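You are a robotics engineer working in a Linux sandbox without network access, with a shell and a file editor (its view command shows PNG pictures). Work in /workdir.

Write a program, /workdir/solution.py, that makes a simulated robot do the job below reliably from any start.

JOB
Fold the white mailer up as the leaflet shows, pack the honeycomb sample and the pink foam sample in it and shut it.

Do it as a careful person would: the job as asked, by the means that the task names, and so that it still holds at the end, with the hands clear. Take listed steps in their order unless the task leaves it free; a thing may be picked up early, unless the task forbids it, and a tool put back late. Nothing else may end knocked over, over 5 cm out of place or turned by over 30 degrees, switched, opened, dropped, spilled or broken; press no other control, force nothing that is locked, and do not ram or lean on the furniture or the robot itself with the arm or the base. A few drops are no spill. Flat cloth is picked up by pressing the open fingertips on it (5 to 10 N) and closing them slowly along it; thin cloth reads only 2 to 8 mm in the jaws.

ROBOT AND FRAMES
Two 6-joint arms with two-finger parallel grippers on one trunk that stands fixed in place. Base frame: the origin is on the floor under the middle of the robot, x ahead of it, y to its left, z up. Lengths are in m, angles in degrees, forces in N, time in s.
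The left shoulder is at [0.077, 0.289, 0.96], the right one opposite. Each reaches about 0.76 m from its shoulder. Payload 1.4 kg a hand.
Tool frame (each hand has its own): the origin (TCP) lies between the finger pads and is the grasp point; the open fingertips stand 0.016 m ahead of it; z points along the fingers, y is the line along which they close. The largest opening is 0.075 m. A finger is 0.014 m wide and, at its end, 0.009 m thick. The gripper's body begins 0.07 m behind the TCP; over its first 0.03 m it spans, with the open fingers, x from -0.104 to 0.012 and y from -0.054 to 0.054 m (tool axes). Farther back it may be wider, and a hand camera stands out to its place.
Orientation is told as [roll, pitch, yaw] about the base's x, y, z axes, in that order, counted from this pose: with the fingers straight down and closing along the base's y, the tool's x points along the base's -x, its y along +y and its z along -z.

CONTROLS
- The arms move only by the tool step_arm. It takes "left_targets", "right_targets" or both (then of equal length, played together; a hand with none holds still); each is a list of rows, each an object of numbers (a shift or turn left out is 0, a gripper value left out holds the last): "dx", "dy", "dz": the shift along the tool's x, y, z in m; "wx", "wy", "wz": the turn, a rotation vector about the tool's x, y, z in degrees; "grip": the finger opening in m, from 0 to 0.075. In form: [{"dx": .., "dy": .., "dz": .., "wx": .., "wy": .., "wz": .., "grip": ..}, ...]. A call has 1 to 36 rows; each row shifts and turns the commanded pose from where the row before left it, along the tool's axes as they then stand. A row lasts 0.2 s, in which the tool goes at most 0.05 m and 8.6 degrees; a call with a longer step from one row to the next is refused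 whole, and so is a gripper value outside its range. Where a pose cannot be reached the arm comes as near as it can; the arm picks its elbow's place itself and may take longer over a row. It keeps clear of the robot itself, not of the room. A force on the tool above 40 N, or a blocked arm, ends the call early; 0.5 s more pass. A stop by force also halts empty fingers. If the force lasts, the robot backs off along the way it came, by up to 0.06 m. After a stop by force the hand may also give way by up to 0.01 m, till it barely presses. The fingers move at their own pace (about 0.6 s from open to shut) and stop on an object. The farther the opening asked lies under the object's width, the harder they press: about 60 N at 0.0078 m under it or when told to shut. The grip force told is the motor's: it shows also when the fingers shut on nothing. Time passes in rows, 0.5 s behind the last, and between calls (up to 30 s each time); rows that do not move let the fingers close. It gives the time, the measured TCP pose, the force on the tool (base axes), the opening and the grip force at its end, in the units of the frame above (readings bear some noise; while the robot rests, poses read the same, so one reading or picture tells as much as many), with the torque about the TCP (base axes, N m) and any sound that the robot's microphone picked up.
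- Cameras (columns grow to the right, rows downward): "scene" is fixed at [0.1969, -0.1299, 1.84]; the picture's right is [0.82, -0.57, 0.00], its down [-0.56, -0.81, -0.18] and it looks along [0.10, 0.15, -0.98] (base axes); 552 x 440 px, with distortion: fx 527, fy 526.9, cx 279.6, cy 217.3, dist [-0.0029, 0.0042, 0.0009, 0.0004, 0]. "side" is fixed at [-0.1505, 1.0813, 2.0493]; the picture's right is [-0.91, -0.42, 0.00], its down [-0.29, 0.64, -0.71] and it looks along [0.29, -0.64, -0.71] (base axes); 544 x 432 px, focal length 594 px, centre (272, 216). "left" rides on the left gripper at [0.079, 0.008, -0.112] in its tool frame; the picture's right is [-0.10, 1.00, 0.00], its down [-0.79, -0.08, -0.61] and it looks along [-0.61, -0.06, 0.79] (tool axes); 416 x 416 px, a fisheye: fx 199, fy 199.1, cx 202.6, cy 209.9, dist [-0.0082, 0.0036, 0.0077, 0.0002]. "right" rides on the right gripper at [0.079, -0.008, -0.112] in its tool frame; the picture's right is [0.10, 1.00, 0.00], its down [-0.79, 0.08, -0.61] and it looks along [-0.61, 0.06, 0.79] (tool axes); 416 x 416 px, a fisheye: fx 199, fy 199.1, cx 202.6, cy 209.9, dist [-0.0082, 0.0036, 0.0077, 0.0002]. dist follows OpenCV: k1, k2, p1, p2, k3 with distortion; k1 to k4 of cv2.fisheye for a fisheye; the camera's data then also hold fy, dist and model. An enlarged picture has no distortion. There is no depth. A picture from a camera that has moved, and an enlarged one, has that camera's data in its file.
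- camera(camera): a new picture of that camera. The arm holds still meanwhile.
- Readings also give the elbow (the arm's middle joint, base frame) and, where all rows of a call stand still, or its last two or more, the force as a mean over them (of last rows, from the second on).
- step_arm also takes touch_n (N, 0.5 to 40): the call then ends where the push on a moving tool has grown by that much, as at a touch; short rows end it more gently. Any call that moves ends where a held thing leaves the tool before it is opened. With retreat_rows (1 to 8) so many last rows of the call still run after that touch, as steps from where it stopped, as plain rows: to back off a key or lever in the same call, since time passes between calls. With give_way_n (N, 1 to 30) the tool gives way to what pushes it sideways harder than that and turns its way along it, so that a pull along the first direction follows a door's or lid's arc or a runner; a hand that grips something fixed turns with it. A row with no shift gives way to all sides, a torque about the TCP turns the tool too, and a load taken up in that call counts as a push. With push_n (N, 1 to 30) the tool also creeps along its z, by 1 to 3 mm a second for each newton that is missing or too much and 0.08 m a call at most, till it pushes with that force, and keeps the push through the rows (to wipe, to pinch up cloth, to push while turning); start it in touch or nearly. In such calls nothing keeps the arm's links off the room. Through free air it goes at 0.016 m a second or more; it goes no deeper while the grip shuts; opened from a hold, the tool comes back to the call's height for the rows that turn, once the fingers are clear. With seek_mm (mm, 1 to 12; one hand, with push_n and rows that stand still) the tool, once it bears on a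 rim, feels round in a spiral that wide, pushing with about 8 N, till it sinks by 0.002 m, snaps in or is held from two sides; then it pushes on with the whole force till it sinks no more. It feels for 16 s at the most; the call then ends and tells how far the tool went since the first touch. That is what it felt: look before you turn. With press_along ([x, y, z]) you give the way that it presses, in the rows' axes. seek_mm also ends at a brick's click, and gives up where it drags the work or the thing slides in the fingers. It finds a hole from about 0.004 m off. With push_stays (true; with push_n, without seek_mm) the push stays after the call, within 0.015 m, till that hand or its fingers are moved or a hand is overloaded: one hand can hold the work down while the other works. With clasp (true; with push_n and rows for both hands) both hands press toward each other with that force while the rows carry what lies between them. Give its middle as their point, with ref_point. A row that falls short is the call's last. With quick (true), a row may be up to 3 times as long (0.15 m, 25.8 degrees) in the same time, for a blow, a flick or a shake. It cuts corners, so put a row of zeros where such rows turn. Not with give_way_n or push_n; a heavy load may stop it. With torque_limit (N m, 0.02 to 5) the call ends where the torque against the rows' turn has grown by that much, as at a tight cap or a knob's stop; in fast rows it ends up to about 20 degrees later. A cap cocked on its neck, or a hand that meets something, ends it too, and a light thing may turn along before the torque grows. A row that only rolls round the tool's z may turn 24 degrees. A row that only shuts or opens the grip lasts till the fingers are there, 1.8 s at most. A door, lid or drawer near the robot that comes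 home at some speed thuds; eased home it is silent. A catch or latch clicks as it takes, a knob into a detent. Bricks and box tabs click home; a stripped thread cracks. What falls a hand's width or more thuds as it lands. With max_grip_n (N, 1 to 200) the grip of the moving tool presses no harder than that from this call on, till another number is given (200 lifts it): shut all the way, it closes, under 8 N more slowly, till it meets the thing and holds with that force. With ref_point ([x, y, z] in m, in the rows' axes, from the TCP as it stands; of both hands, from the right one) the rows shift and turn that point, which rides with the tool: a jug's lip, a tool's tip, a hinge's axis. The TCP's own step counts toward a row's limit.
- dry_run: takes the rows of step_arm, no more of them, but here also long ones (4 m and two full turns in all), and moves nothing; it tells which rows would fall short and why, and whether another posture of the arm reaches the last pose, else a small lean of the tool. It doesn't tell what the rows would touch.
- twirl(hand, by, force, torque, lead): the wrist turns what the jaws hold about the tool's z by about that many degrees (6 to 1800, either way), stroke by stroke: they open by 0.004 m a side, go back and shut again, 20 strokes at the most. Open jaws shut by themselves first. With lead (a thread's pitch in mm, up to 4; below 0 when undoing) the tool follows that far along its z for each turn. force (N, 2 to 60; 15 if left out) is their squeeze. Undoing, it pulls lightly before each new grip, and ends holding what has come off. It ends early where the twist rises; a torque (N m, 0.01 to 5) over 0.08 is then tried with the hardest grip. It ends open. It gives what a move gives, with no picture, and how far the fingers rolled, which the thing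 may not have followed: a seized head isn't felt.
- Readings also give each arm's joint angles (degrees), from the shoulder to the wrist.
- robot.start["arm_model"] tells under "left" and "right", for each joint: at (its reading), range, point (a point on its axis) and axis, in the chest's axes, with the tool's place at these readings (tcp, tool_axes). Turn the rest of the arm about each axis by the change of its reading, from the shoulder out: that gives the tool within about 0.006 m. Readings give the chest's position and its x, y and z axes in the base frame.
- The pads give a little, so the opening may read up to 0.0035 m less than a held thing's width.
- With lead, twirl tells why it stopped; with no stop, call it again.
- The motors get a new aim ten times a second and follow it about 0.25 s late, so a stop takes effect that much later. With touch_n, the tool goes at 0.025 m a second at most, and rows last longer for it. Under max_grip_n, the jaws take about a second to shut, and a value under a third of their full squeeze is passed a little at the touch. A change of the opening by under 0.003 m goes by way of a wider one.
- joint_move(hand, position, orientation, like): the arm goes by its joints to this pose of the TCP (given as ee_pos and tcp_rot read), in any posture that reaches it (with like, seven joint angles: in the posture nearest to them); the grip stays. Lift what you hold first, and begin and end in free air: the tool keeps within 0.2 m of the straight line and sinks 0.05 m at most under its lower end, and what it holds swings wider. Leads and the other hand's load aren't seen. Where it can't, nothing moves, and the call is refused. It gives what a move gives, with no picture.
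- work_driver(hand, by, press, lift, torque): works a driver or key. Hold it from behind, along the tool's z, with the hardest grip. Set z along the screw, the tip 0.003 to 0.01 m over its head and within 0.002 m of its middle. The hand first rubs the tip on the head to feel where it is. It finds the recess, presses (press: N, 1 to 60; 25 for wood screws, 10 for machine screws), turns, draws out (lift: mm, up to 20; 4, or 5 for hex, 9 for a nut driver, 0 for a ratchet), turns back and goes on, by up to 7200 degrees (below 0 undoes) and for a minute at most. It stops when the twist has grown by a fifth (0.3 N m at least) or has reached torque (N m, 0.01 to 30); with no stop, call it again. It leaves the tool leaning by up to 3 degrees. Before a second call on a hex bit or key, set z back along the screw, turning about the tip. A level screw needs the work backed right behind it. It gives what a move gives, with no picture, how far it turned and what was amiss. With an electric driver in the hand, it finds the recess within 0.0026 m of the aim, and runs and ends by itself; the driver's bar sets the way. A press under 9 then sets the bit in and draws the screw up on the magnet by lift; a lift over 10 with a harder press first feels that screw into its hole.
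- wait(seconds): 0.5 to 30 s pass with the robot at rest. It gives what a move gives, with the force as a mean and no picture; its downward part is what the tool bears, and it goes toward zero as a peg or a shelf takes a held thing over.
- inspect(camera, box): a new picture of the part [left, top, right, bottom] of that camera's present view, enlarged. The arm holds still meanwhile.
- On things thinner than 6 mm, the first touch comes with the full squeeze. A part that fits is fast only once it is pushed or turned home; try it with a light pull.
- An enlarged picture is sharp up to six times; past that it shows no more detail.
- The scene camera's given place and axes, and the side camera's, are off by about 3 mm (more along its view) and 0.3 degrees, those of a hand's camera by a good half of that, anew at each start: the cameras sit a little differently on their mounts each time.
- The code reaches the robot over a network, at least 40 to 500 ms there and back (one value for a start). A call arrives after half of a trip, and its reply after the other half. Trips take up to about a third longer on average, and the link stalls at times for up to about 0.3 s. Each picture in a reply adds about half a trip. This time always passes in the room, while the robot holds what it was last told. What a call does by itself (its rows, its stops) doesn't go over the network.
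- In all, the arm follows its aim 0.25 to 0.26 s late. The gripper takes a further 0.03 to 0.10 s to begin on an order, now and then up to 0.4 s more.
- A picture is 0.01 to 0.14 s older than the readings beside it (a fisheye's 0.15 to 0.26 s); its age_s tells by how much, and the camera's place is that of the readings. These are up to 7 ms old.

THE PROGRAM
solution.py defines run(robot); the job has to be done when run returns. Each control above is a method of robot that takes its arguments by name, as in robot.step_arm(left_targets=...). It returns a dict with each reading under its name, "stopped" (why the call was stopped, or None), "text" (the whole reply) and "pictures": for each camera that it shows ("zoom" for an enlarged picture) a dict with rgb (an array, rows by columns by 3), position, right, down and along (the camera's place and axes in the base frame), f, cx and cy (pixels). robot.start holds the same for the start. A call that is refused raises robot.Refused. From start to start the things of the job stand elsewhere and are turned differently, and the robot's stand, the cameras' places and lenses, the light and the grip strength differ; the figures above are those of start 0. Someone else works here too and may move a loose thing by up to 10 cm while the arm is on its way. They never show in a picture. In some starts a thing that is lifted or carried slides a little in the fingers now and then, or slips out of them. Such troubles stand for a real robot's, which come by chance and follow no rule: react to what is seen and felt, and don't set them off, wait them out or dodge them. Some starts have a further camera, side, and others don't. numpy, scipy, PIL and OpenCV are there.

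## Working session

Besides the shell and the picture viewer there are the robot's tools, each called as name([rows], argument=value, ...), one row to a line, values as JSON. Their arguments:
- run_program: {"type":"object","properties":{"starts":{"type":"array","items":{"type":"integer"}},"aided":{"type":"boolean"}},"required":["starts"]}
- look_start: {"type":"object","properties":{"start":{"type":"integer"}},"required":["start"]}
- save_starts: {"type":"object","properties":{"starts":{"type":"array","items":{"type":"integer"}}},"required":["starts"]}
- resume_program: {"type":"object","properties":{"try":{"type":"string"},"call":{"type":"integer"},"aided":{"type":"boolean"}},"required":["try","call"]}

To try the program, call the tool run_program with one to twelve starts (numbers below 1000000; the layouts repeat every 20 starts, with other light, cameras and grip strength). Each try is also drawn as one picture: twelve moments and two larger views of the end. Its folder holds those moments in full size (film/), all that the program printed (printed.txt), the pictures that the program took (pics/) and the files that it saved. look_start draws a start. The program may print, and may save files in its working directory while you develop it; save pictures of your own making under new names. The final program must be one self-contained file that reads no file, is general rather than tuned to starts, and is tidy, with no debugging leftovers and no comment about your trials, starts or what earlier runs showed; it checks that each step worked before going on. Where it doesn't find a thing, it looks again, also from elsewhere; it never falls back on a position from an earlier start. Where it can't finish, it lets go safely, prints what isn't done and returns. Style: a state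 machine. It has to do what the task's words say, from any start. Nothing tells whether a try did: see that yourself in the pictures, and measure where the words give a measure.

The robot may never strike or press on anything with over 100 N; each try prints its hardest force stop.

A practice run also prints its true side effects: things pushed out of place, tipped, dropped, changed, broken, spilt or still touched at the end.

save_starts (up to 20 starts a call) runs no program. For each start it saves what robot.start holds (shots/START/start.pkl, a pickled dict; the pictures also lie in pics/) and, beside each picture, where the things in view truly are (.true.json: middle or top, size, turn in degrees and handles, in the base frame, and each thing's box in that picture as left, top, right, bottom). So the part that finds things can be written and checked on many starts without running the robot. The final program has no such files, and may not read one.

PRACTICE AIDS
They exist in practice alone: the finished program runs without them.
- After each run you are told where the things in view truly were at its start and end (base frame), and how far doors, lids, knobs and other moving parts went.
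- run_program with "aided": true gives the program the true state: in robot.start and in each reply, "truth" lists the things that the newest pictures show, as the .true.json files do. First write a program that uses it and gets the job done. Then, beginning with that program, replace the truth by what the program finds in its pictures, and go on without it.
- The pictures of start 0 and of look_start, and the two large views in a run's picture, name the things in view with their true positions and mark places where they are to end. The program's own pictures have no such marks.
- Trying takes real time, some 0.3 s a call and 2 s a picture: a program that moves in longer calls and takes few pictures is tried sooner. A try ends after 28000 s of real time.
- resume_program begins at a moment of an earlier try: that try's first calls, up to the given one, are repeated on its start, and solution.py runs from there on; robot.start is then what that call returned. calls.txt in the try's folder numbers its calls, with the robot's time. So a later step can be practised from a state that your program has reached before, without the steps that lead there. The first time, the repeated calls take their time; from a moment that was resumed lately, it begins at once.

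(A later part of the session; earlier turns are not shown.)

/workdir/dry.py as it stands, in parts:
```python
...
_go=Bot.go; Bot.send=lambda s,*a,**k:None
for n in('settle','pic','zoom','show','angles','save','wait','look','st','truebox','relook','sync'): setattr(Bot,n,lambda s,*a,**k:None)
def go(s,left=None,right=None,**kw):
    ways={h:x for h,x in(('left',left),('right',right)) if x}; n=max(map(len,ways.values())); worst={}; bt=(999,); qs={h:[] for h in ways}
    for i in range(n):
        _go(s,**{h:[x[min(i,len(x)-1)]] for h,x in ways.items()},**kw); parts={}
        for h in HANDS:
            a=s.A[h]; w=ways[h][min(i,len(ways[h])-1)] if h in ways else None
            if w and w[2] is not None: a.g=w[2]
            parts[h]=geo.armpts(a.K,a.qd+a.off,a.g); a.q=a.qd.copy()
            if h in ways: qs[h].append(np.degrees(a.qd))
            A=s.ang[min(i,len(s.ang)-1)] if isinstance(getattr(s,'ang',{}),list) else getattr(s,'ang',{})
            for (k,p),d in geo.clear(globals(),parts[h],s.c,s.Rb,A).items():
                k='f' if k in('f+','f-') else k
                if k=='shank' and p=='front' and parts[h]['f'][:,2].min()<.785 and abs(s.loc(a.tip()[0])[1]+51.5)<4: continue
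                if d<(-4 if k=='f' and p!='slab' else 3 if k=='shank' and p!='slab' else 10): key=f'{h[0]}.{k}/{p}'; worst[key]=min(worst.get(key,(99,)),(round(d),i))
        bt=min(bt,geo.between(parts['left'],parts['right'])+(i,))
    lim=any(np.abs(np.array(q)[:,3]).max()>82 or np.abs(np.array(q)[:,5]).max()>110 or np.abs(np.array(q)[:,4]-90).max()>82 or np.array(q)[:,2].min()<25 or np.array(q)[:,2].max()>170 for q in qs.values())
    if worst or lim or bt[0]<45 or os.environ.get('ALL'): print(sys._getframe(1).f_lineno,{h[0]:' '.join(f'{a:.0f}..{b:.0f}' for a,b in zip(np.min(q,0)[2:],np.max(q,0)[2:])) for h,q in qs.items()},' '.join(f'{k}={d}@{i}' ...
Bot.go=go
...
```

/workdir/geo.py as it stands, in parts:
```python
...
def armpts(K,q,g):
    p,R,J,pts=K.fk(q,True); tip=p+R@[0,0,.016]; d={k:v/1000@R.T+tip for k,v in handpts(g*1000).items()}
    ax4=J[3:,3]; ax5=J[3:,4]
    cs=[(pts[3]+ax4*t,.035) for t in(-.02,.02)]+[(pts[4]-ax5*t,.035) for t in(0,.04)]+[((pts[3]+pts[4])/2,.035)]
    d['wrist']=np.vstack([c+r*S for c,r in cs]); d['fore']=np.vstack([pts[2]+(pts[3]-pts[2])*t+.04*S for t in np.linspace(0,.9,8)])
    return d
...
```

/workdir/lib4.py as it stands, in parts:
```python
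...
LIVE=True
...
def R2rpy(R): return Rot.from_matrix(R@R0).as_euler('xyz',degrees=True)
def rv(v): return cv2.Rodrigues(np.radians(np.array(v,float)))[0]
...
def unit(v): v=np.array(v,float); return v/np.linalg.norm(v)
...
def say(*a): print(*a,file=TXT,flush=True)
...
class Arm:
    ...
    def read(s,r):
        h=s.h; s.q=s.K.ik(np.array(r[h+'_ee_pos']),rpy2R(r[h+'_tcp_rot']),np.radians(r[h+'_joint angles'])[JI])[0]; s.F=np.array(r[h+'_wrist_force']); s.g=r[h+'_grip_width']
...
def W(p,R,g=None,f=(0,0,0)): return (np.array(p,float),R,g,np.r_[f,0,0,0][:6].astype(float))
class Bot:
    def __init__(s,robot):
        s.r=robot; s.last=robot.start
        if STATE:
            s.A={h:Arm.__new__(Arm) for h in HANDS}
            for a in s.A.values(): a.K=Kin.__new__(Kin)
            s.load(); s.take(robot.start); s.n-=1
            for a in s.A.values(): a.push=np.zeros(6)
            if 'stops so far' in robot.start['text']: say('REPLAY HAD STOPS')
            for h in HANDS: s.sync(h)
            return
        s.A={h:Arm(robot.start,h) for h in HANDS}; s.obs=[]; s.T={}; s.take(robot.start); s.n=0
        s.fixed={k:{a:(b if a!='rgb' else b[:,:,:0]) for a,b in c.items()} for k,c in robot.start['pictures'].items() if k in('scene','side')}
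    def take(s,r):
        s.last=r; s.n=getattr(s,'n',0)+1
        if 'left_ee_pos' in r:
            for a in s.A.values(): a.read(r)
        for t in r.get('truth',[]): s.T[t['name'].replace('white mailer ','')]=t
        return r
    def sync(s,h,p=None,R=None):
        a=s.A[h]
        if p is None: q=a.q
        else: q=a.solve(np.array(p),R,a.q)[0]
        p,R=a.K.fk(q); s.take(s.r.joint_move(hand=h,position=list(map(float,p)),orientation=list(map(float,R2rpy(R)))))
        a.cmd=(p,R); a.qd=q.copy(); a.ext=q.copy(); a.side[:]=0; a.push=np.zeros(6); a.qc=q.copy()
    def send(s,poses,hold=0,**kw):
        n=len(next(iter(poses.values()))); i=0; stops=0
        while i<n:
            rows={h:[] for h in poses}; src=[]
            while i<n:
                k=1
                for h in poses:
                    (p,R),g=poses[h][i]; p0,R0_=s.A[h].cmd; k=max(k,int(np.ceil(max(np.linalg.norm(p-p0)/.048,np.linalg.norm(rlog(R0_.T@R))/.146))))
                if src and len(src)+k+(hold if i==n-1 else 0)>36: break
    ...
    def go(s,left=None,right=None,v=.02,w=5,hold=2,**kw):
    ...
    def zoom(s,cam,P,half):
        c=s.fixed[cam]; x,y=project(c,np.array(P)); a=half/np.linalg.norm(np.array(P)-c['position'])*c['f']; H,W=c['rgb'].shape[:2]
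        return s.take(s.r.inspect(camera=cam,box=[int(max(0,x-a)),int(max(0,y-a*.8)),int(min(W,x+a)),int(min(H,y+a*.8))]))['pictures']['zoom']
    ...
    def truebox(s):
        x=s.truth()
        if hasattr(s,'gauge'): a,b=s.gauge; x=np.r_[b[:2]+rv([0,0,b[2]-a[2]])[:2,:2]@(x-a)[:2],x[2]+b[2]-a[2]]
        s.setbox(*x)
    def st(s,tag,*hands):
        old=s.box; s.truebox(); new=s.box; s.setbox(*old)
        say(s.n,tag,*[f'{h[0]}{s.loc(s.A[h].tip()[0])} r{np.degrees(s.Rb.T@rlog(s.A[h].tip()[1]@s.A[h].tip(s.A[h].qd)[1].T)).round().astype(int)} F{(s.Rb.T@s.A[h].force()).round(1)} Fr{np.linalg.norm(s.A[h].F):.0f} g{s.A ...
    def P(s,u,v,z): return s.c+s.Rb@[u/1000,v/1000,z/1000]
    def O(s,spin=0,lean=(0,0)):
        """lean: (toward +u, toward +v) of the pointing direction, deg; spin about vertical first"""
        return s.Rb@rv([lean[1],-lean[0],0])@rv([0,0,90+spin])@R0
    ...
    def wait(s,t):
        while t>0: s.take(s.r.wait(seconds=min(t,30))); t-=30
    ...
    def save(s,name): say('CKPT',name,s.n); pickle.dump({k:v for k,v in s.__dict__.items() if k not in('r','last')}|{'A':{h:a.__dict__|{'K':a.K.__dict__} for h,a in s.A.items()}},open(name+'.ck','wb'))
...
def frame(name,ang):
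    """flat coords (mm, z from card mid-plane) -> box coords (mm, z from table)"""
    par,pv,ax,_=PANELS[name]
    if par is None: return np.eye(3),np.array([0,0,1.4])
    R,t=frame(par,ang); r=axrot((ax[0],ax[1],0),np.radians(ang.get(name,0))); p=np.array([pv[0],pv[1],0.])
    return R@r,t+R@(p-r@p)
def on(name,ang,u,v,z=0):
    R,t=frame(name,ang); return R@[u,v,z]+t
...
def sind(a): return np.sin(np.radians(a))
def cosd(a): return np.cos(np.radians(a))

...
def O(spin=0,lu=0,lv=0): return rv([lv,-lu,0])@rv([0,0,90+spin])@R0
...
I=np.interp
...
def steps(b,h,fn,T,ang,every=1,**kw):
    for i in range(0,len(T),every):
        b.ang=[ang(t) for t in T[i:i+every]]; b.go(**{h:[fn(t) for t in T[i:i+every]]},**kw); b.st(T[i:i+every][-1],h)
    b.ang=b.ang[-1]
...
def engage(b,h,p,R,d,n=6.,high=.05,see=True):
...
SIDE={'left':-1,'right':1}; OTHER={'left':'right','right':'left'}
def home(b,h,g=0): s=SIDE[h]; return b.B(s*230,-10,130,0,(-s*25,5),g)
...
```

```bash
cd /workdir
cat > e.py <<'E'
def liftflap(b,h,S,v=-22):
    s=SIDE[h]; k=h[0].upper(); b.ang=S
    A=lambda th:S|{'outer'+k:th,'top'+k:I(th,[0,14],[0,6]),'inner'+k:I(th,[0,14],[0,6])}
    edge=lambda th:on('inner'+k,A(th),s*222,v,-.5); R=lambda th:b.Rb@O(0,0,I(th,[10,70],[0,22])); d=lambda th:b.Rb@unit([s*98.4,v,0]-edge(th))
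    c=engage(b,h,b.P(*edge(0)+[s*7,0,-1]),R(0),d(0),n=4,see=False); off=c-b.P(*edge(0))
    def at(th,n=3): return W(b.P(*edge(th))+off,R(th),0,d(th)*n+b.Rb@frame('inner'+k,A(th))[0][:,2]*I(th,[0,14],[0,1.3])*n/3)
    steps(b,h,at,[0,3,6,9,12,15,20,25,30,35,40,45,50,55,60,65,70,75,80,85],A,5,v=.02)
    T=(75,65,55,45,35); b.ang=[A(max(t,40)) for t in T]; b.go(**{h:[at(t,I(t,[45,80],[0,2])) for t in T]}); b.ang=S|{'outer'+k:40}
    b.go(**{h:[W(at(35)[0]+b.Rb@[s*.03,0,.005],R(70))]}); b.st('rest',h)
def roll(b,h,S,v=-10,r=20,g=42):
    s=SIDE[h]; k=h[0].upper(); M=np.array([-s,1,1.])
    Rt=lambda tau:rv([0,s*tau,0])@O(0,0,28)
    def at(be):
        tau=I(be,[0,60,120],[40,30,0]); n=np.array([-cosd(be),0,sind(be)]); t=min(90,be*.85)
        c=np.array([-98.4+6.8*sind(t),v,60.2+6.8*cosd(t)])+r*np.array([sind(be),0,cosd(be)])+n*I(be,[0,50],[6,1.4])
        f=-unit(n+[0,0,I(be,[0,60,120],[0,.3,1])])*I(be,[0,20,100],[2,4,4.5])
        return b.X((c-g/2*np.array([cosd(tau),0,sind(tau)]))*M,Rt(tau),g,f*M)
    b.ang=[S|{'outer'+k:t} for t in(40,40,60,75,88)]; b.go(**{h:[b.X((s*235,v,45),Rt(35),0),b.X((s*195,v,50),Rt(35)),b.X((s*160,v,70),Rt(40)),b.X((s*130,v,88),Rt(45)),b.X((s*114,v,92),Rt(45))]}); b.st('up',h)
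    A=lambda be:S|{'outer'+k:90,'top'+k:min(90,be*.85),'inner'+k:be-min(90,be*.85)}
    steps(b,h,at,list(range(0,121,10)),A,3,v=.005); b.wait(8); b.ang=A(180)
    X=lambda z,g=None,f=0:b.X((s*95,v,z),Rt(0),g,(0,0,-f))
    b.go(**{h:[X(46,0,4)]},hold=6,max_grip_n=9); b.st('shut',h)
    for z,f in((43,7),(40,10),(37,13)): b.go(**{h:[X(z,None,f)]},v=.002); b.st(f,h)
    b.go(**{h:[X(37,None,3)]}); b.go(**{h:[X(37,40)]},hold=3,max_grip_n=200); b.st('open',h); S.update(A(180)); b.ang=S
def sidegrip(b,h,g,back=0,f=0):
    R=O(0,0,28); return b.X(np.array([SIDE[h]*95,-8,30])-R[:,2]*back,R,g,(0,0,-f))
def lidgrip(b,h,th,g,back=0,f=0):
    s=SIDE[h]; R=rv([th-90,0,0])@O(s*90,-s*58,0); return b.X(on('lid',{'back':th},s*66,140)-R[:,2]*back,R,g,(0,0,-f))
def lidhold(b,h,S,th,to=90):
    G=lambda *a,**k:b.go(**{h:[lidgrip(b,h,*x) for x in a]},**k); b.ang=S
    G((th,55,110),v=.03,w=8); G((th,55,0),v=.015); G((th,10),(th,0),hold=3); b.st('nipped',h); S['back']=to; G((th,0,0,3),(to,0,0,4),v=.005); G((to,0,0,9)); b.st('held',h)
def run(robot):
    b=Bot(robot); S={'front':83,'back':72,'fearL':90,'fearR':85,'bearL':81,'bearR':83}; b.ang=S; b.truebox()
    if LIVE:
        g=40.
        for d in(10,1,2,3,4,5,6,-2,-4,-6):
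            g-=d; t=b.last['time']; b.take(b.r.step_arm(left_targets=[{'grip':g/1000}])); say(d,round(b.last['time']-t,2),b.A['left'].g)
        b.A['left'].order=None
    lidhold(b,'right',S,72); b.truebox(); liftflap(b,'left',S); b.truebox(); roll(b,'left',S)
    b.go(right=[lidgrip(b,'right',88,0),lidgrip(b,'right',88,50)],hold=3); b.go(right=[lidgrip(b,'right',86,50,110),home(b,'right')],v=.03,w=8); b.truebox(); b.st('free'); b.save('left')
    b.go(left=[sidegrip(b,'left',40),sidegrip(b,'left',0)],hold=4); b.go(left=[sidegrip(b,'left',0,0,8)]); b.truebox(); b.st('held','left')
    liftflap(b,'right',S); b.truebox(); roll(b,'right',S)
    b.go(left=[sidegrip(b,'left',0),sidegrip(b,'left',40)],hold=3); b.go(**{h:[sidegrip(b,h,40,70),home(b,h)] for h in HANDS}); b.truebox(); b.st('free'); b.zoom('side',b.P(0,0,60),.2); b.save('sides')
E
./dd 038 ears | cut -c1-150
```

```text
30 {'r': '43..43 37..37 34..34 -37..-37'} r.body/wingR=3@0 
30 {'r': '43..43 37..37 34..34 -37..-37'} r.body/wingR=3@0 
30 {'r': '43..82 5..37 34..44 -41..-37'} r.body/wingR=3@1 
30 {'r': '82..82 5..5 44..44 -41..-41'} r.body/wingR=3@0 
342 {'l': '112..114 33..40 90..90 -15..-15'} r.body/wingR=3@0 
342 {'l': '114..114 32..32 90..90 -15..-15'} r.body/wingR=3@0 
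344 {'l': '115..115 31..31 90..90 -15..-15'} r.body/wingR=3@0 
345 {'l': '115..115 29..29 90..90 -15..-15'} r.body/wingR=3@0 
333 {'l': '114..115 29..36 90..90 -14..-13'} r.body/wingR=3@0 
333 {'l': '116..122 34..36 89..90 -13..-10'} r.body/wingR=3@0 
333 {'l': '124..130 31..34 88..89 -9..-3'} r.body/wingR=3@0 
333 {'l': '131..133 28..29 90..93 -1..8'} r.body/wingR=3@0 
8 {'l': '122..132 29..34 88..91 -10..4'} r.body/wingR=3@0 
9 {'l': '133..133 20..20 83..83 -17..-17'} r.body/wingR=3@0 
18 {'l': '121..137 12..25 40..48 -27..-2'} r.body/wingR=3@0 
333 {'l': '139..141 6..8 46..50 -3..1'} r.body/wingR=3@0 
333 {'l': '142..143 1..4 52..57 2..5'} r.body/wingR=3@0 
333 {'l': '144..145 -0..0 59..71 5..7'} r.body/wingR=3@0 
333 {'l': '145..145 0..1 77..89 8..9'} l.body/tuck=9@0 r.body/wingR=3@0 
333 {'l': '144..144 1..1 95..95 10..10'} l.body/tuck=9@0 r.body/wingR=3@0 
22 {'l': '145..145 -0..-0 95..95 10..10'} r.body/wingR=3@0 
23 {'l': '145..145 -1..-1 95..95 10..10'} r.body/wingR=3@0 
23 {'l': '145..145 -2..-2 95..95 10..10'} r.body/wingR=3@0 
23 {'l': '145..145 -3..-3 95..95 10..10'} r.body/wingR=3@0 
24 {'l': '145..145 -3..-3 95..95 10..10'} r.body/wingR=3@0 
resume runs/038_start19 call 156
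```

```bash
cd /workdir; sed -i "s/s\*66,140/s*70,155/" e.py; ./dd 038 ears | cut -c1-150
```

```text
333 {'l': '145..145 0..1 77..89 8..9'} l.body/tuck=9@0 
333 {'l': '144..144 1..1 95..95 10..10'} l.body/tuck=9@0 
24 {'l': '145..145 -3..-3 95..95 10..10'} l.body/lid=9@0 l.body/tuck=9@0 
40 {'r': '78..78 11..11 42..42 -41..-41'} l.body/lid=9@0 l.body/tuck=9@0 
40 {'r': '78..92 31..40 36..68 -54..24'} l.body/lid=9@0 l.body/tuck=9@0 
41 {'l': '145..145 -5..-5 95..95 10..10'} l.body/lid=7@0 l.body/tuck=8@0 l.body/wingL=7@0 
333 {'r': '82..93 13..26 100..107 46..47'} r.body/tuck=9@0 
333 {'r': '75..75 33..33 111..111 46..46'} r.body/tuck=9@0 
24 {'r': '77..77 31..31 111..111 46..46'} r.body/lid=9@0 r.body/tuck=9@0 
43 {'l': '145..145 -5..-5 95..95 10..10'} r.body/lid=9@0 r.body/tuck=9@0 l.body/lid=7@1 l.body/tuck=8@1 l.body/wingL=7@1 
resume runs/038_start19 call 156
```

resume_program(try="038_start19", call=156, aided=true)

```text
start 19: the program ran to its end; ended at 620 s after 78 calls; force stops 0; side effects: none; picture: runs/047_start19/film.png
truly, at the start (base frame, m): white mailer middle [0.319, 0.122, 0.741], turned -91.0 degrees; honeycomb sample middle [0.42, -0.144, 0.749], turned 72.0 degrees; white mailer inside top [0.323, 0.122, 0.743], turned -91.0 degrees; pink foam sample middle [0.605, -0.082, 0.748], turned 38.0 degrees; white mailer front wall middle [0.238, 0.123, 0.741], turned to -0.0 degrees (shut 90.0, open 0.0); white mailer back wall middle [0.4, 0.121, 0.741], turned to -0.0 degrees (shut 90.0, open 0.0); white mailer left outer wall middle [0.32, 0.25, 0.741], turned to -0.0 degrees (shut 90.0, open 0.0); white mailer left front ear middle [0.241, 0.24, 0.741], turned to -0.0 degrees (shut 90.0, open 0.0); white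 mailer right outer wall middle [0.318, -0.006, 0.741], turned to -0.0 degrees (shut 90.0, open 0.0); white mailer left back ear middle [0.4, 0.238, 0.741], turned to 0.0 degrees (shut 90.0, open 0.0); white mailer right front ear middle [0.238, 0.005, 0.741], turned to -0.0 degrees (shut 90.0, open 0.0); white mailer left wall top middle [0.321, 0.283, 0.741], turned to -0.0 degrees (shut 90.0, open 0.0); white mailer right back ear middle [0.397, 0.004, 0.741], turned to 0.0 degrees (shut 90.0, open 0.0); white mailer right wall top middle [0.317, -0.039, 0.741], turned to -0.0 degrees (shut 90.0, open 0.0); white mailer lid middle [0.48, 0.12, 0.741], turned to -0.0 degrees (shut 90.0, open 0.0); white mailer left inner wall middle [0.321, 0.315, 0.741], turned to -0.0 degrees (shut 90.0, open 0.0)
truly, at the end (base frame, m): white mailer middle [0.38, 0.205, 0.741], turned -89.0 degrees; honeycomb sample middle [0.42, -0.144, 0.749], turned 72.0 degrees; white mailer inside top [0.384, 0.205, 0.743], turned -89.0 degrees; pink foam sample middle [0.605, -0.082, 0.748], turned 38.0 degrees; white mailer left wall top middle [0.377, 0.339, 0.791], turned to 52.0 degrees (shut 90.0, open 0.0); white mailer right wall top middle [0.383, 0.07, 0.791], turned to 53.0 degrees (shut 90.0, open 0.0); white mailer left lid wing middle [0.446, 0.315, 0.849], turned to 0.0 degrees (shut 90.0, open 0.0); white mailer right inner wall middle [0.382, 0.095, 0.81], turned to 42.4 degrees (shut 90.0, open 0.0); white mailer right lid wing middle [0.45, 0.098, 0.849], turned to -0.3 degrees (shut 90.0, open 0.0); white mailer left inner wall middle [0.378, 0.311, 0.801], turned to 63.5 degrees (shut 90.0, open 0.0); white mailer left outer wall middle [0.378, 0.322, 0.765], turned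 to 51.6 degrees (shut 90.0, open 0.0); white mailer right outer wall middle [0.382, 0.088, 0.764], turned to 50.6 degrees (shut 90.0, open 0.0); white mailer left front ear middle [0.345, 0.301, 0.772], turned to 86.2 degrees (shut 90.0, open 0.0); white mailer left back ear middle [0.412, 0.305, 0.773], turned to 80.5 degrees (shut 90.0, open 0.0); white mailer right back ear middle [0.416, 0.109, 0.773], turned to 84.4 degrees (shut 90.0, open 0.0); white mailer right front ear middle [0.35, 0.108, 0.772], turned to 85.8 degrees (shut 90.0, open 0.0)
truly, parts that move: white mailer front wall turns from 90 (shut) to 0 (open) degrees: -0 at the start, -0 to 84.9 on the way, 83.2 at the end; white mailer back wall turns from 90 (shut) to 0 (open) degrees: -0 at the start, -0 to 88 on the way, 82.8 at the end; white mailer left outer wall turns from 90 (shut) to 0 (open) degrees: -0 at the start, -0 to 90.4 on the way, 51.6 at the end; white mailer left front ear turns from 90 (shut) to 0 (open) degrees: -0 at the start, -0 to 90.5 on the way, 86.2 at the end; white mailer right outer wall turns from 90 (shut) to 0 (open) degrees: -0 at the start, -0.4 to 90.4 on the way, 50.6 at the end; white mailer left back ear turns from 90 (shut) to 0 (open) degrees: 0 at the start, 0 to 90.1 on the way, 80.5 at the end; white mailer right front ear turns from 90 (shut) to 0 (open) degrees: -0 at the start, -0 to 90.1 on the way, 85.8 at the end; white mailer left wall top turns from 90 (shut) to 0 (open) degrees: -0 at the start, -0 to 94.9 on the way, 52 at the end
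```

```bash
cd /workdir; ./lg 'fear|bear'
```

```text
10 1.0 0.0302
1 1.3 0.0288
2 1.3 0.0273
3 1.3 0.0237
4 1.3 0.0196
5 1.0 0.0146
6 0.8 0.0094
-2 0.8 0.0133
-4 1.3 0.0155
-6 0.8 0.0216
171 nipped r[68.8 85.7 101.9] F[0.3 -0.2 0. ] Fr2 g2.3 front=83 back=72 | box [-0.4 -2.7] -0.3 
173 held r[71.8 49.7 103.8] F[0.1 -0.1 8.8] Fr10 g2.3 front=83 back=87 lid=2 | box [0.2 -4.7] -0.6 
176 hover l[-233.7 -22.3 4.9] F[0. -0. 0.3] Fr2 g0.0 front=83 back=87 lid=2 | box [-0. -0.2] 0.0 
177 down l[-233.1 -23.7 -0.8] F[0.1 -0.1 4.4] Fr8 g0.0 front=83 back=87 lid=2 | box [-0. -0.2] 0.1 
178 slide l[-230.9 -23.8 -0. ] F[-4. 0.1 2.8] Fr6 g0.0 front=83 back=87 lid=2 | box [-0. -0.2] 0.1 
179 slide l[-228.5 -23.6 -0.1] F[-4. 0.1 2.5] Fr6 g0.0 front=83 back=87 lid=2 | box [-0. -0.2] 0.1 
180 slide l[-228.4 -23.6 -0.1] F[-4.4 -0.1 2.3] Fr8 g0.0 front=83 back=87 lid=2 | box [-0. -0.2] 0.1 
181 12 l[-221. -25.8 36.1] F[-3. -0.2 -0.3] Fr5 g0.0 front=83 back=87 outerL=10 topL=8 lid=2 innerL=8 | box [0.4 -0.9] 0.4 
182 35 l[-193.6 -25. 80.4] F[-2.4 0.1 0.4] Fr6 g0.0 front=83 back=87 outerL=31 topL=13 lid=2 innerL=12 | box [0.6 -1.2] 0.6 
183 60 l[-149.5 -24.5 110.3] F[-1.2 0.4 0.9] Fr4 g0.0 front=83 back=87 outerL=59 topL=11 lid=2 innerL=10 | box [0.7 -1.2] 0.6 
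184 85 l[-101.4 -29.6 116.4] F[-0.7 0.7 -0.8] Fr3 g0.0 front=83 back=87 outerL=87 topL=7 lid=2 innerL=6 | box [0.8 -1.3] 0.6 
186 rest l[-228.9 -23.8 86.4] F[-0.1 -0.5 1.2] Fr3 g0.0 front=83 back=87 outerL=41 lid=2 | box [0.6 -1.4] 0.6 
187 up l[-115.3 -11.4 87.5] F[1. 1. -2.5] Fr3 g0.0 front=83 back=88 outerL=84 topL=2 lid=2 innerL=2 | box [0.2 0.6] 0.1 1
188 20 l[-103. -11.7 77.1] F[-1.7 0.8 2.1] Fr5 g41.5 front=83 back=88 outerL=90 topL=20 lid=2 innerL=13 | box [0.2 0.1] 0.1 
189 50 l[-93.2 -11.6 69.1] F[-1.8 -0.2 4.6] Fr5 g41.6 front=83 back=88 outerL=90 topL=45 lid=2 innerL=13 | box [0.2 0. ] 0.0 
190 80 l[-89.8 -11.5 59. ] F[0.7 1.2 2.3] Fr2 g41.6 front=83 back=88 outerL=90 topL=76 lid=2 innerL=11 | box [0.3 0. ] 0.0 
191 110 l[-92.4 -11.9 50.1] F[1.3 0.7 2.6] Fr4 g41.6 front=83 back=88 outerL=90 topL=90 lid=2 innerL=28 | box [0.3 0. ] 0.0 
192 120 l[-92. -12.5 47. ] F[2. 1.7 -0.4] Fr3 g41.6 front=84 back=88 outerL=90 topL=91 lid=2 innerL=35 | box [0.3 0. ] 0.0 
194 shut l[-94.9 -14.8 39.8] F[0.4 2.6 -3.1] Fr4 g17.1 front=85 back=88 outerL=89 topL=95 lid=2 innerL=66 | box [0.2 0.2] 0.1 
195 7 l[-94.7 -15.2 39.3] F[0.2 0.4 4.8] Fr11 g16.3 front=85 back=88 outerL=89 topL=93 lid=2 innerL=68 | box [0.1 0.2] 0.1 
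196 10 l[-95.2 -16. 38.8] F[0. -1.5 12.3] Fr17 g16.2 front=85 back=88 outerL=89 topL=93 lid=2 innerL=69 | box [0.1 0.2] 0.1 
197 13 l[-95. -16.3 37.9] F[-0. -2.9 18.6] Fr22 g16.3 front=85 back=88 outerL=89 topL=93 lid=2 innerL=69 | box [0.1 -0.1] 0.0 
199 open l[-94.9 -15. 35.3] F[0.1 -0.5 0. ] Fr3 g40.4 front=84 back=88 outerL=88 topL=90 lid=2 innerL=57 | box [0.2 0.2] 0.1 
201 free front=84 back=84 outerL=87 topL=82 innerL=54 | box [0. 0.] 0.0 
CKPT left 201
203 held l[-98.6 -14.5 30.4] F[0.8 0.3 7.5] Fr8 g8.4 front=83 back=83 outerL=90 topL=70 innerL=110 | box [0. 0.] 0.0 1
208 hover r[235.7 -23.6 3.9] F[0.3 -0.1 1.4] Fr4 g0.0 front=83 back=83 outerL=90 topL=70 innerL=110 | box [-0.3 0.7] 0.1 1
209 down r[235.4 -23.1 -1.8] F[0. 0. 3.8] Fr8 g0.0 front=83 back=83 outerL=90 topL=70 innerL=110 | box [-0.4 0.9] 0.2 1
210 slide r[232.1 -24. -1.5] F[3.8 -0.2 3.8] Fr9 g0.0 front=83 back=83 outerL=90 topL=70 innerL=110 | box [-0.4 0.9] 0.2 1
211 slide r[227.1 -24.9 -1.3] F[3.4 -0.1 2.9] Fr8 g0.0 front=83 back=83 outerL=90 topL=70 innerL=110 | box [-0.6 0.9] 0.2 1
212 slide r[226.5 -25. -1.2] F[4.1 0.2 4. ] Fr9 g0.0 front=83 back=83 outerL=90 topL=70 innerL=111 | box [-0.8 0.9] 0.2 1
213 12 r[221.3 -24.9 31. ] F[3.1 0.1 -0.8] Fr4 g0.0 front=83 back=83 outerL=90 outerR=8 topL=70 topR=7 innerL=111 innerR=6 | box [-1.4 0.6] -0.0 1
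214 35 r[190.9 -23.8 77. ] F[2.4 0.1 0.4] Fr4 g0.0 front=83 back=83 outerL=90 outerR=24 topL=69 topR=20 innerL=111 innerR=14 | box [-1.8 0.5] -0.2 1
215 60 r[150.9 -25. 102.7] F[1.4 0.7 -0.7] Fr4 g0.0 front=83 back=83 outerL=90 outerR=49 topL=69 topR=22 innerL=111 innerR=13 | box [-2.1 0.2] -0.3 1
216 85 r[103. -27. 115.9] F[0.7 0.6 0.6] Fr6 g0.0 front=83 back=83 outerL=90 outerR=80 topL=69 topR=16 innerL=111 innerR=7 | box [-2. -0.] -0.5 1
218 rest r[227.2 -25.6 81.6] F[-0.1 0.3 -1.1] Fr3 g0.0 front=83 back=83 outerL=90 outerR=37 topL=69 topR=8 innerL=111 | box [-2.3 0.2] -0.3 1
219 up r[116.6 -11.4 87.6] F[-1.4 1. -2.2] Fr4 g0.0 front=83 back=83 outerL=90 outerR=79 topL=69 topR=9 innerL=111 innerR=2 | box [-0. 0.1] 0.1 1
220 20 r[101.9 -11. 81.5] F[2.2 -0.1 2.5] Fr5 g41.9 front=83 back=83 outerL=90 outerR=90 topL=69 topR=21 innerL=111 innerR=10 | box [-0.3 0.5] 0.1 1
221 50 r[91. -11.5 71.3] F[1. -0.1 3.7] Fr4 g42.0 front=83 back=83 outerL=90 outerR=90 topL=69 topR=44 innerL=111 innerR=13 | box [-0.1 0.5] 0.1 
222 80 r[91.7 -12. 55.7] F[-1.1 0.9 2. ] Fr5 g41.9 front=83 back=83 outerL=90 outerR=86 topL=68 topR=89 innerL=112 innerR=11 | box [-0.3 0.3] -0.0 
223 110 r[90.7 -12.2 53.9] F[-1.1 -0.5 4.4] Fr6 g41.9 front=83 back=83 outerL=90 outerR=89 topL=68 topR=85 innerL=112 innerR=26 | box [-0.2 0.2] -0.1 
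224 120 r[94.5 -12.6 48.6] F[-1.8 0.4 2.7] Fr5 g41.9 front=83 back=83 outerL=90 outerR=88 topL=68 topR=90 innerL=112 innerR=40 | box [-0.2 0.2] -0.2 
226 shut r[93.1 -12.3 41.4] F[-0.7 0.2 3.5] Fr5 g15.9 front=83 back=83 outerL=90 outerR=89 topL=68 topR=89 innerL=112 innerR=75 | box [-0.3 0.1] -0.2 
227 7 r[92.9 -13.3 40.2] F[-0.4 -0.3 7.2] Fr8 g15.9 front=83 back=83 outerL=90 outerR=89 topL=68 topR=89 innerL=112 innerR=75 | box [-0.3 0.1] -0.2 
228 10 r[92.8 -14.1 39. ] F[-0.2 -0.7 10.9] Fr13 g15.9 front=83 back=83 outerL=90 outerR=89 topL=68 topR=89 innerL=112 innerR=75 | box [-0.3 0.1] -0.2 
229 13 r[92.8 -14.5 37. ] F[-0.1 -0.8 14. ] Fr16 g16.3 front=83 back=83 outerL=90 outerR=89 topL=68 topR=89 innerL=112 innerR=75 | box [-0.3 0.1] -0.2 
231 open r[93.4 -12.7 34.9] F[-0.2 -0.3 0.7] Fr3 g39.9 front=83 back=83 outerL=90 outerR=88 topL=68 topR=85 innerL=112 innerR=66 | box [-0.3 0.1] -0.2 
233 free front=83 back=83 outerL=52 outerR=51 topL=52 topR=53 innerL=64 innerR=42 | box [0. 0.] 0.0 
CKPT sides 234
```

```bash
cd /workdir
python - <<'E'
s=open('lib4.py').read()
s=s.replace("""            for a in s.A.values(): a.push=np.zeros(6)
            if 'stops so far' in robot.start['text']: say('REPLAY HAD STOPS')
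            for h in HANDS: s.sync(h)
""","""            if 'stops so far' in robot.start['text']: say('REPLAY HAD STOPS')
            for h in HANDS: s.again(h)
""").replace("""    def send(s,poses""","""    def again(s,h):
        a=s.A[h]; s.take(s.r.joint_move(hand=h,position=list(map(float,a.cmd[0])),orientation=list(map(float,R2rpy(a.cmd[1])))))
    def send(s,poses""")
open('lib4.py','w').write(s)
s=open('dry.py').read().replace("'relook','sync')","'relook','sync','again')"); open('dry.py','w').write(s)
s=open('e.py').read()
a=s.index("b.wait(8); b.ang=A(180)"); c=s.index("def sidegrip")
s=s[:a]+'''b.wait(8); b.save('mid'+k); latch(b,h,S)
def latch(b,h,S,v=-10):
    s=SIDE[h]; k=h[0].upper(); S.update({'outer'+k:90,'top'+k:90,'inner'+k:90}); b.ang=S
    X=lambda z,g=None,f=0,u=95:b.X((s*u,v-I(z,[20,48],[8,0]),z),O(0,0,28),g,(0,0,-f))
    for z in(40,32,24,17): b.go(**{h:[X(z,34,2,91)]},v=.003); b.st(z,h)
    b.go(**{h:[X(17,0,0)]},hold=8,max_grip_n=10); b.st('shut',h)
    if b.A[h].g>.0105: b.go(**{h:[X(17,0,0)]},hold=6,max_grip_n=25); b.st('harder',h); b.go(**{h:[X(17,0,0)]},hold=3,max_grip_n=10); b.st('softer',h)
    for z,f in((15,6),(13,11),(11,15)): b.go(**{h:[X(z,None,f)]},v=.002); b.st(f,h)
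    b.go(**{h:[X(12,None,3)]}); b.go(**{h:[X(13,40)]},hold=3,max_grip_n=200); b.st('open',h)
'''+s[c:]
a=s.index("    if LIVE:\n        g=40."); c=s.index("    lidhold(b,'right'")
s=s[:a]+s[c:]
open('e.py','w').write(s)
E
./dd 038 ears | cut -c1-150
```

```text
334 {'l': '145..145 0..1 77..89 8..9'} l.body/tuck=9@0 
334 {'l': '144..144 1..1 95..95 10..10'} l.body/tuck=9@0 
40 {'l': '145..145 -5..-5 95..95 10..10'} l.body/lid=7@0 l.body/tuck=8@0 l.body/wingL=7@0 
334 {'r': '82..93 13..26 100..107 46..47'} r.body/tuck=9@0 
334 {'r': '75..75 33..33 111..111 46..46'} r.body/tuck=9@0 
24 {'r': '76..76 32..32 111..111 46..46'} (57, 'wrist', 'wrist', 0)
24 {'r': '77..77 30..30 111..111 46..46'} (56, 'wrist', 'wrist', 0)
24 {'r': '78..78 29..29 111..111 47..47'} (57, 'wrist', 'wrist', 0)
24 {'r': '78..78 28..28 111..111 47..47'} (56, 'wrist', 'wrist', 0)
27 {'r': '80..80 26..26 111..111 46..46'} (59, 'wrist', 'wrist', 0)
28 {'r': '80..80 26..26 111..111 46..46'} (59, 'wrist', 'wrist', 0)
42 {'l': '145..145 -5..-5 95..95 10..10'} l.body/lid=7@1 l.body/tuck=8@1 l.body/wingL=7@1 
resume runs/038_start19 call 156
```

resume_program(try="038_start19", call=156, aided=true)

```text
start 19: the program crashed; ended at 539 s after 36 calls; force stops 0; side effects: mailer lid is still touched; mailer right dust is still touched; mailer left side is still touched; mailer left inner is still touched; picture: runs/048_start19/film.png
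truly, at the start (base frame, m): white mailer middle [0.319, 0.122, 0.741], turned -91.0 degrees; honeycomb sample middle [0.42, -0.144, 0.749], turned 72.0 degrees; white mailer inside top [0.323, 0.122, 0.743], turned -91.0 degrees; pink foam sample middle [0.605, -0.082, 0.748], turned 38.0 degrees; white mailer front wall middle [0.238, 0.123, 0.741], turned to -0.0 degrees (shut 90.0, open 0.0); white mailer back wall middle [0.4, 0.121, 0.741], turned to -0.0 degrees (shut 90.0, open 0.0); white mailer left outer wall middle [0.32, 0.25, 0.741], turned to -0.0 degrees (shut 90.0, open 0.0); white mailer left front ear middle [0.241, 0.24, 0.741], turned to -0.0 degrees (shut 90.0, open 0.0); white mailer right outer wall middle [0.318, -0.006, 0.741], turned to -0.0 degrees (shut 90.0, open 0.0); white mailer left back ear middle [0.4, 0.238, 0.741], turned to 0.0 degrees (shut 90.0, open 0.0); white mailer right front ear middle [0.238, 0.005, 0.741], turned to -0.0 degrees (shut 90.0, open 0.0); white mailer left wall top middle [0.321, 0.283, 0.741], turned to -0.0 degrees (shut 90.0, open 0.0); white mailer right back ear middle [0.397, 0.004, 0.741], turned to 0.0 degrees (shut 90.0, open 0.0); white mailer right wall top middle [0.317, -0.039, 0.741], turned to -0.0 degrees (shut 90.0, open 0.0); white mailer lid middle [0.48, 0.12, 0.741], turned to -0.0 degrees (shut 90.0, open 0.0); white mailer left inner wall middle [0.321, 0.315, 0.741], turned to -0.0 degrees (shut 90.0, open 0.0)
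truly, at the end (base frame, m): white mailer middle [0.378, 0.194, 0.741], turned -84.0 degrees; honeycomb sample middle [0.42, -0.144, 0.749], turned 72.0 degrees; white mailer inside top [0.382, 0.194, 0.743], turned -84.0 degrees; pink foam sample middle [0.605, -0.082, 0.748], turned 38.0 degrees; white mailer left front ear middle [0.335, 0.285, 0.772], turned to 89.4 degrees (shut 90.0, open 0.0); white mailer right lid wing middle [0.443, 0.092, 0.851], turned to -0.0 degrees (shut 90.0, open 0.0); white mailer left outer wall middle [0.367, 0.292, 0.771], turned to 89.6 degrees (shut 90.0, open 0.0); white mailer left inner wall middle [0.368, 0.285, 0.773], turned to 98.7 degrees (shut 90.0, open 0.0); white mailer left wall top middle [0.367, 0.288, 0.801], turned to 81.7 degrees (shut 90.0, open 0.0); white mailer left back ear middle [0.397, 0.292, 0.77], turned to 89.4 degrees (shut 90.0, open 0.0); white mailer lid middle [0.431, 0.2, 0.85], turned to 2.1 degrees (shut 90.0, open 0.0); white mailer right back ear middle [0.419, 0.101, 0.77], turned to 84.3 degrees (shut 90.0, open 0.0); white mailer front wall middle [0.323, 0.188, 0.771], turned to 83.1 degrees (shut 90.0, open 0.0); white mailer tuck flap middle [0.431, 0.2, 0.926], turned to 1.1 degrees (shut 90.0, open 0.0); white mailer left lid wing middle [0.419, 0.307, 0.851], turned to 0.0 degrees (shut 90.0, open 0.0); white mailer back wall middle [0.43, 0.2, 0.771], turned to 87.8 degrees (shut 90.0, open 0.0)
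truly, parts that move: white mailer front wall turns from 90 (shut) to 0 (open) degrees: -0 at the start, -0 to 85.6 on the way, 83.1 at the end; white mailer back wall turns from 90 (shut) to 0 (open) degrees: -0 at the start, -0 to 87.9 on the way, 87.8 at the end; white mailer left outer wall turns from 90 (shut) to 0 (open) degrees: -0 at the start, -0 to 90.4 on the way, 89.6 at the end; white mailer left front ear turns from 90 (shut) to 0 (open) degrees: -0 at the start, -0 to 90.1 on the way, 89.4 at the end; white mailer right outer wall turns from 90 (shut) to 0 (open) degrees: -0 at the start, -0 to 0.4 on the way, 0.4 at the end; white mailer left back ear turns from 90 (shut) to 0 (open) degrees: 0 at the start, 0 to 90.1 on the way, 89.4 at the end; white mailer right front ear turns from 90 (shut) to 0 (open) degrees: -0 at the start, -0 to 85.8 on the way, 85.7 at the end; white mailer left wall top turns from 90 (shut) to 0 (open) degrees: -0 at the start, -0 to 97.4 on the way, 81.7 at the end
Traceback (most recent call last):
  File "solution.py", line 407, in run
    lidhold(b,'right',S,72); b.truebox(); liftflap(b,'left',S); b.truebox(); roll(b,'left',S)
                                                                             ~~~~^^^^^^^^^^^^
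  File "solution.py", line 389, in roll
    steps(b,h,at,list(range(0,121,10)),A,3,v=.005); b.wait(8); b.save('mid'+k); latch(b,h,S)
                                                                                ~~~~~^^^^^^^
  File "solution.py", line 396, in latch
    for z,f in((15,6),(13,11),(11,15)): b.go(**{h:[X(z,None,f)]},v=.002); b.st(f,h)
                                        ~~~~^^^^^^^^^^^^^^^^^^^^^^^^^^^^
  File "solution.py", line 199, in go
    s.send(poses,hold,**kw)
    ~~~~~~^^^^^^^^^^^^^^^^^
  File "solution.py", line 176, in send
    if 'out of reach' in r['text']: raise RuntimeError('reach')
                                    ^^^^^^^^^^^^^^^^^^^^^^^^^^^
RuntimeError: reach
```

```bash
cd /workdir; ./lg 'fear|bear|lid' | grep -v 'slide\|hover\|down' | tail -n +13 | grep -v '^[0-9]* \(12\|35\|60\|85\|20\|50\|80\) r'
```

```text
182 120 l[-94.6 -12.4 49. ] F[1.4 0.6 2.2] Fr3 g42.2 front=84 back=88 outerL=90 topL=92 innerL=34 | box [-0. 0.1] -0.0 
CKPT midL 183
184 40 l[-88.4 -14.3 38.6] F[0.7 0. 1.2] Fr4 g34.2 front=85 back=88 outerL=88 topL=95 innerL=43 | box [-0.2 -0. ] 0.0 
185 32 l[-88.2 -15. 31.2] F[0.7 0.2 1. ] Fr5 g34.2 front=85 back=88 outerL=88 topL=96 innerL=50 | box [-0.3 -0. ] -0.0 
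186 24 l[-87. -17.1 23.3] F[0.9 0.3 1. ] Fr3 g34.2 front=85 back=88 outerL=89 topL=97 innerL=53 | box [-0.4 0. ] -0.1 
187 17 l[-88.3 -19.9 15.6] F[0.8 0.4 0.2] Fr3 g34.2 front=86 back=88 outerL=89 topL=97 innerL=58 | box [-0.5 0.1] -0.1 
188 shut l[-91. -19.1 16.8] F[1. 0.3 -1.1] Fr2 g24.2 front=85 back=88 outerL=89 topL=94 innerL=68 | box [-0.4 0.1] -0.1 
189 harder l[-97.2 -19.5 17.8] F[-0.3 -0.1 0.1] Fr3 g8.9 front=83 back=88 outerL=90 topL=69 innerL=111 | box [-0.3 -0. ] -0.2 
190 softer l[-97.5 -19.4 17.8] F[-0.3 -0. -0.1] Fr2 g9.2 front=83 back=88 outerL=90 topL=69 innerL=111 | box [-0.3 -0. ] -0.2 
191 6 l[-96.7 -20.7 15.1] F[-0.3 -0.4 6.6] Fr13 g9.1 front=83 back=88 outerL=90 topL=79 innerL=101 | box [-0.4 -0.1] -0.3 
 ! 192 ["left hand out of reach, approached as far as the arm can: row 2 (row 2: the arm would meet the robot's body; short by 0.01 m and 2.0 degrees)", 'heard: click']
```

```bash
cd /workdir
python - <<'E'
s=open('e.py').read()
a=s.index("    X=lambda z,g=None,f=0,u=95"); c=s.index("def sidegrip")
s=s[:a]+'''    X=lambda z,g=None,f=0,u=95:b.X((s*u,v-I(z,[20,48],[2,0]),z),O(0,0,28),g,(0,.3*f,-f))
    b.go(**{h:[X(z,34,2,91) for z in(40,22)]},v=.004); b.st('down',h)
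    b.go(**{h:[X(22,0,0)]},hold=8,max_grip_n=30); b.st('shut',h); b.go(**{h:[X(22,0,0)]},hold=3,max_grip_n=10)
    for z,f in((20,6),(18,11),(16,15)): b.go(**{h:[X(z,None,f)]},v=.002); b.st(f,h)
    b.go(**{h:[X(17,None,3)]}); b.go(**{h:[X(18,40)]},hold=3,max_grip_n=200); b.st('open',h)
'''+s[c:]
s=s.replace("lidhold(b,'right',S,72); b.truebox(); liftflap(b,'left',S); b.truebox(); roll(b,'left',S)","S['back']=88; latch(b,'left',S)")
open('e.py','w').write(s)
s=open('dry.py').read()
s=s.replace("            if h in ways: qs[h]","""            if h in ways:
                for k,P in geo.armpts(a.K,a.qc,a.g).items():
                    d=np.maximum(P[:,0]-.169,P[:,2]-.845).min()*1000
                    if d<10: worst[f'{h[0]}.CMD{k}/slab']=min(worst.get(f'{h[0]}.CMD{k}/slab',(99,)),(round(d),i))
            if h in ways: qs[h]""").replace("(-4 if k=='f' and p!='slab' else 3 if k=='shank' and p!='slab' else 10)","(-4 if k=='f' and p!='slab' else 3 if k=='shank' and p!='slab' else 7)").replace("bt[0]<45 or","bt[0]<35 or").replace("if bt[0]<60","if bt[0]<35")
open('dry.py','w').write(s)
E
./dd 048 midL | cut -c1-150
```

```text
resume runs/048_start19 call 183
```

resume_program(try="048_start19", call=183, aided=true)

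```text
start 19: the program ran to its end; ended at 620 s after 47 calls; force stops 0; side effects: none; picture: runs/049_start19/film.png
truly, at the start (base frame, m): white mailer middle [0.319, 0.122, 0.741], turned -91.0 degrees; honeycomb sample middle [0.42, -0.144, 0.749], turned 72.0 degrees; white mailer inside top [0.323, 0.122, 0.743], turned -91.0 degrees; pink foam sample middle [0.605, -0.082, 0.748], turned 38.0 degrees; white mailer front wall middle [0.238, 0.123, 0.741], turned to -0.0 degrees (shut 90.0, open 0.0); white mailer back wall middle [0.4, 0.121, 0.741], turned to -0.0 degrees (shut 90.0, open 0.0); white mailer left outer wall middle [0.32, 0.25, 0.741], turned to -0.0 degrees (shut 90.0, open 0.0); white mailer left front ear middle [0.241, 0.24, 0.741], turned to -0.0 degrees (shut 90.0, open 0.0); white mailer right outer wall middle [0.318, -0.006, 0.741], turned to -0.0 degrees (shut 90.0, open 0.0); white mailer left back ear middle [0.4, 0.238, 0.741], turned to 0.0 degrees (shut 90.0, open 0.0); white mailer right front ear middle [0.238, 0.005, 0.741], turned to -0.0 degrees (shut 90.0, open 0.0); white mailer left wall top middle [0.321, 0.283, 0.741], turned to -0.0 degrees (shut 90.0, open 0.0); white mailer right back ear middle [0.397, 0.004, 0.741], turned to 0.0 degrees (shut 90.0, open 0.0); white mailer right wall top middle [0.317, -0.039, 0.741], turned to -0.0 degrees (shut 90.0, open 0.0); white mailer lid middle [0.48, 0.12, 0.741], turned to -0.0 degrees (shut 90.0, open 0.0); white mailer left inner wall middle [0.321, 0.315, 0.741], turned to -0.0 degrees (shut 90.0, open 0.0)
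truly, at the end (base frame, m): white mailer middle [0.365, 0.187, 0.741], turned -81.0 degrees; honeycomb sample middle [0.42, -0.144, 0.749], turned 72.0 degrees; white mailer inside top [0.369, 0.188, 0.743], turned -81.0 degrees; pink foam sample middle [0.605, -0.082, 0.748], turned 38.0 degrees; white mailer left wall top middle [0.345, 0.32, 0.791], turned to 53.0 degrees (shut 90.0, open 0.0); white mailer right lid wing middle [0.437, 0.088, 0.851], turned to -0.1 degrees (shut 90.0, open 0.0); white mailer left lid wing middle [0.405, 0.303, 0.851], turned to 0.0 degrees (shut 90.0, open 0.0); white mailer left inner wall middle [0.35, 0.291, 0.8], turned to 63.3 degrees (shut 90.0, open 0.0); white mailer right wall top middle [0.379, 0.093, 0.801], turned to 81.6 degrees (shut 90.0, open 0.0); white mailer left outer wall middle [0.348, 0.303, 0.765], turned to 51.8 degrees (shut 90.0, open 0.0); white mailer right outer wall middle [0.38, 0.09, 0.771], turned to 89.5 degrees (shut 90.0, open 0.0); white mailer right front ear middle [0.348, 0.088, 0.772], turned to 89.4 degrees (shut 90.0, open 0.0); white mailer right inner wall middle [0.379, 0.097, 0.773], turned to 97.6 degrees (shut 90.0, open 0.0); white mailer right back ear middle [0.409, 0.098, 0.771], turned to 89.4 degrees (shut 90.0, open 0.0); white mailer left back ear middle [0.381, 0.288, 0.771], turned to 84.0 degrees (shut 90.0, open 0.0); white mailer left front ear middle [0.319, 0.278, 0.772], turned to 86.2 degrees (shut 90.0, open 0.0)
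truly, parts that move: white mailer front wall turns from 90 (shut) to 0 (open) degrees: -0 at the start, -0 to 85.2 on the way, 84.2 at the end; white mailer back wall turns from 90 (shut) to 0 (open) degrees: -0 at the start, -0 to 88.1 on the way, 87.3 at the end; white mailer left outer wall turns from 90 (shut) to 0 (open) degrees: -0 at the start, -0 to 90.4 on the way, 51.8 at the end; white mailer left front ear turns from 90 (shut) to 0 (open) degrees: -0 at the start, -0 to 90.1 on the way, 86.2 at the end; white mailer right outer wall turns from 90 (shut) to 0 (open) degrees: -0 at the start, -0 to 90.4 on the way, 89.5 at the end; white mailer left back ear turns from 90 (shut) to 0 (open) degrees: 0 at the start, 0 to 90.1 on the way, 84 at the end; white mailer right front ear turns from 90 (shut) to 0 (open) degrees: -0 at the start, -0 to 90.1 on the way, 89.4 at the end; white mailer left wall top turns from 90 (shut) to 0 (open) degrees: -0 at the start, -0 to 96.5 on the way, 53 at the end
```

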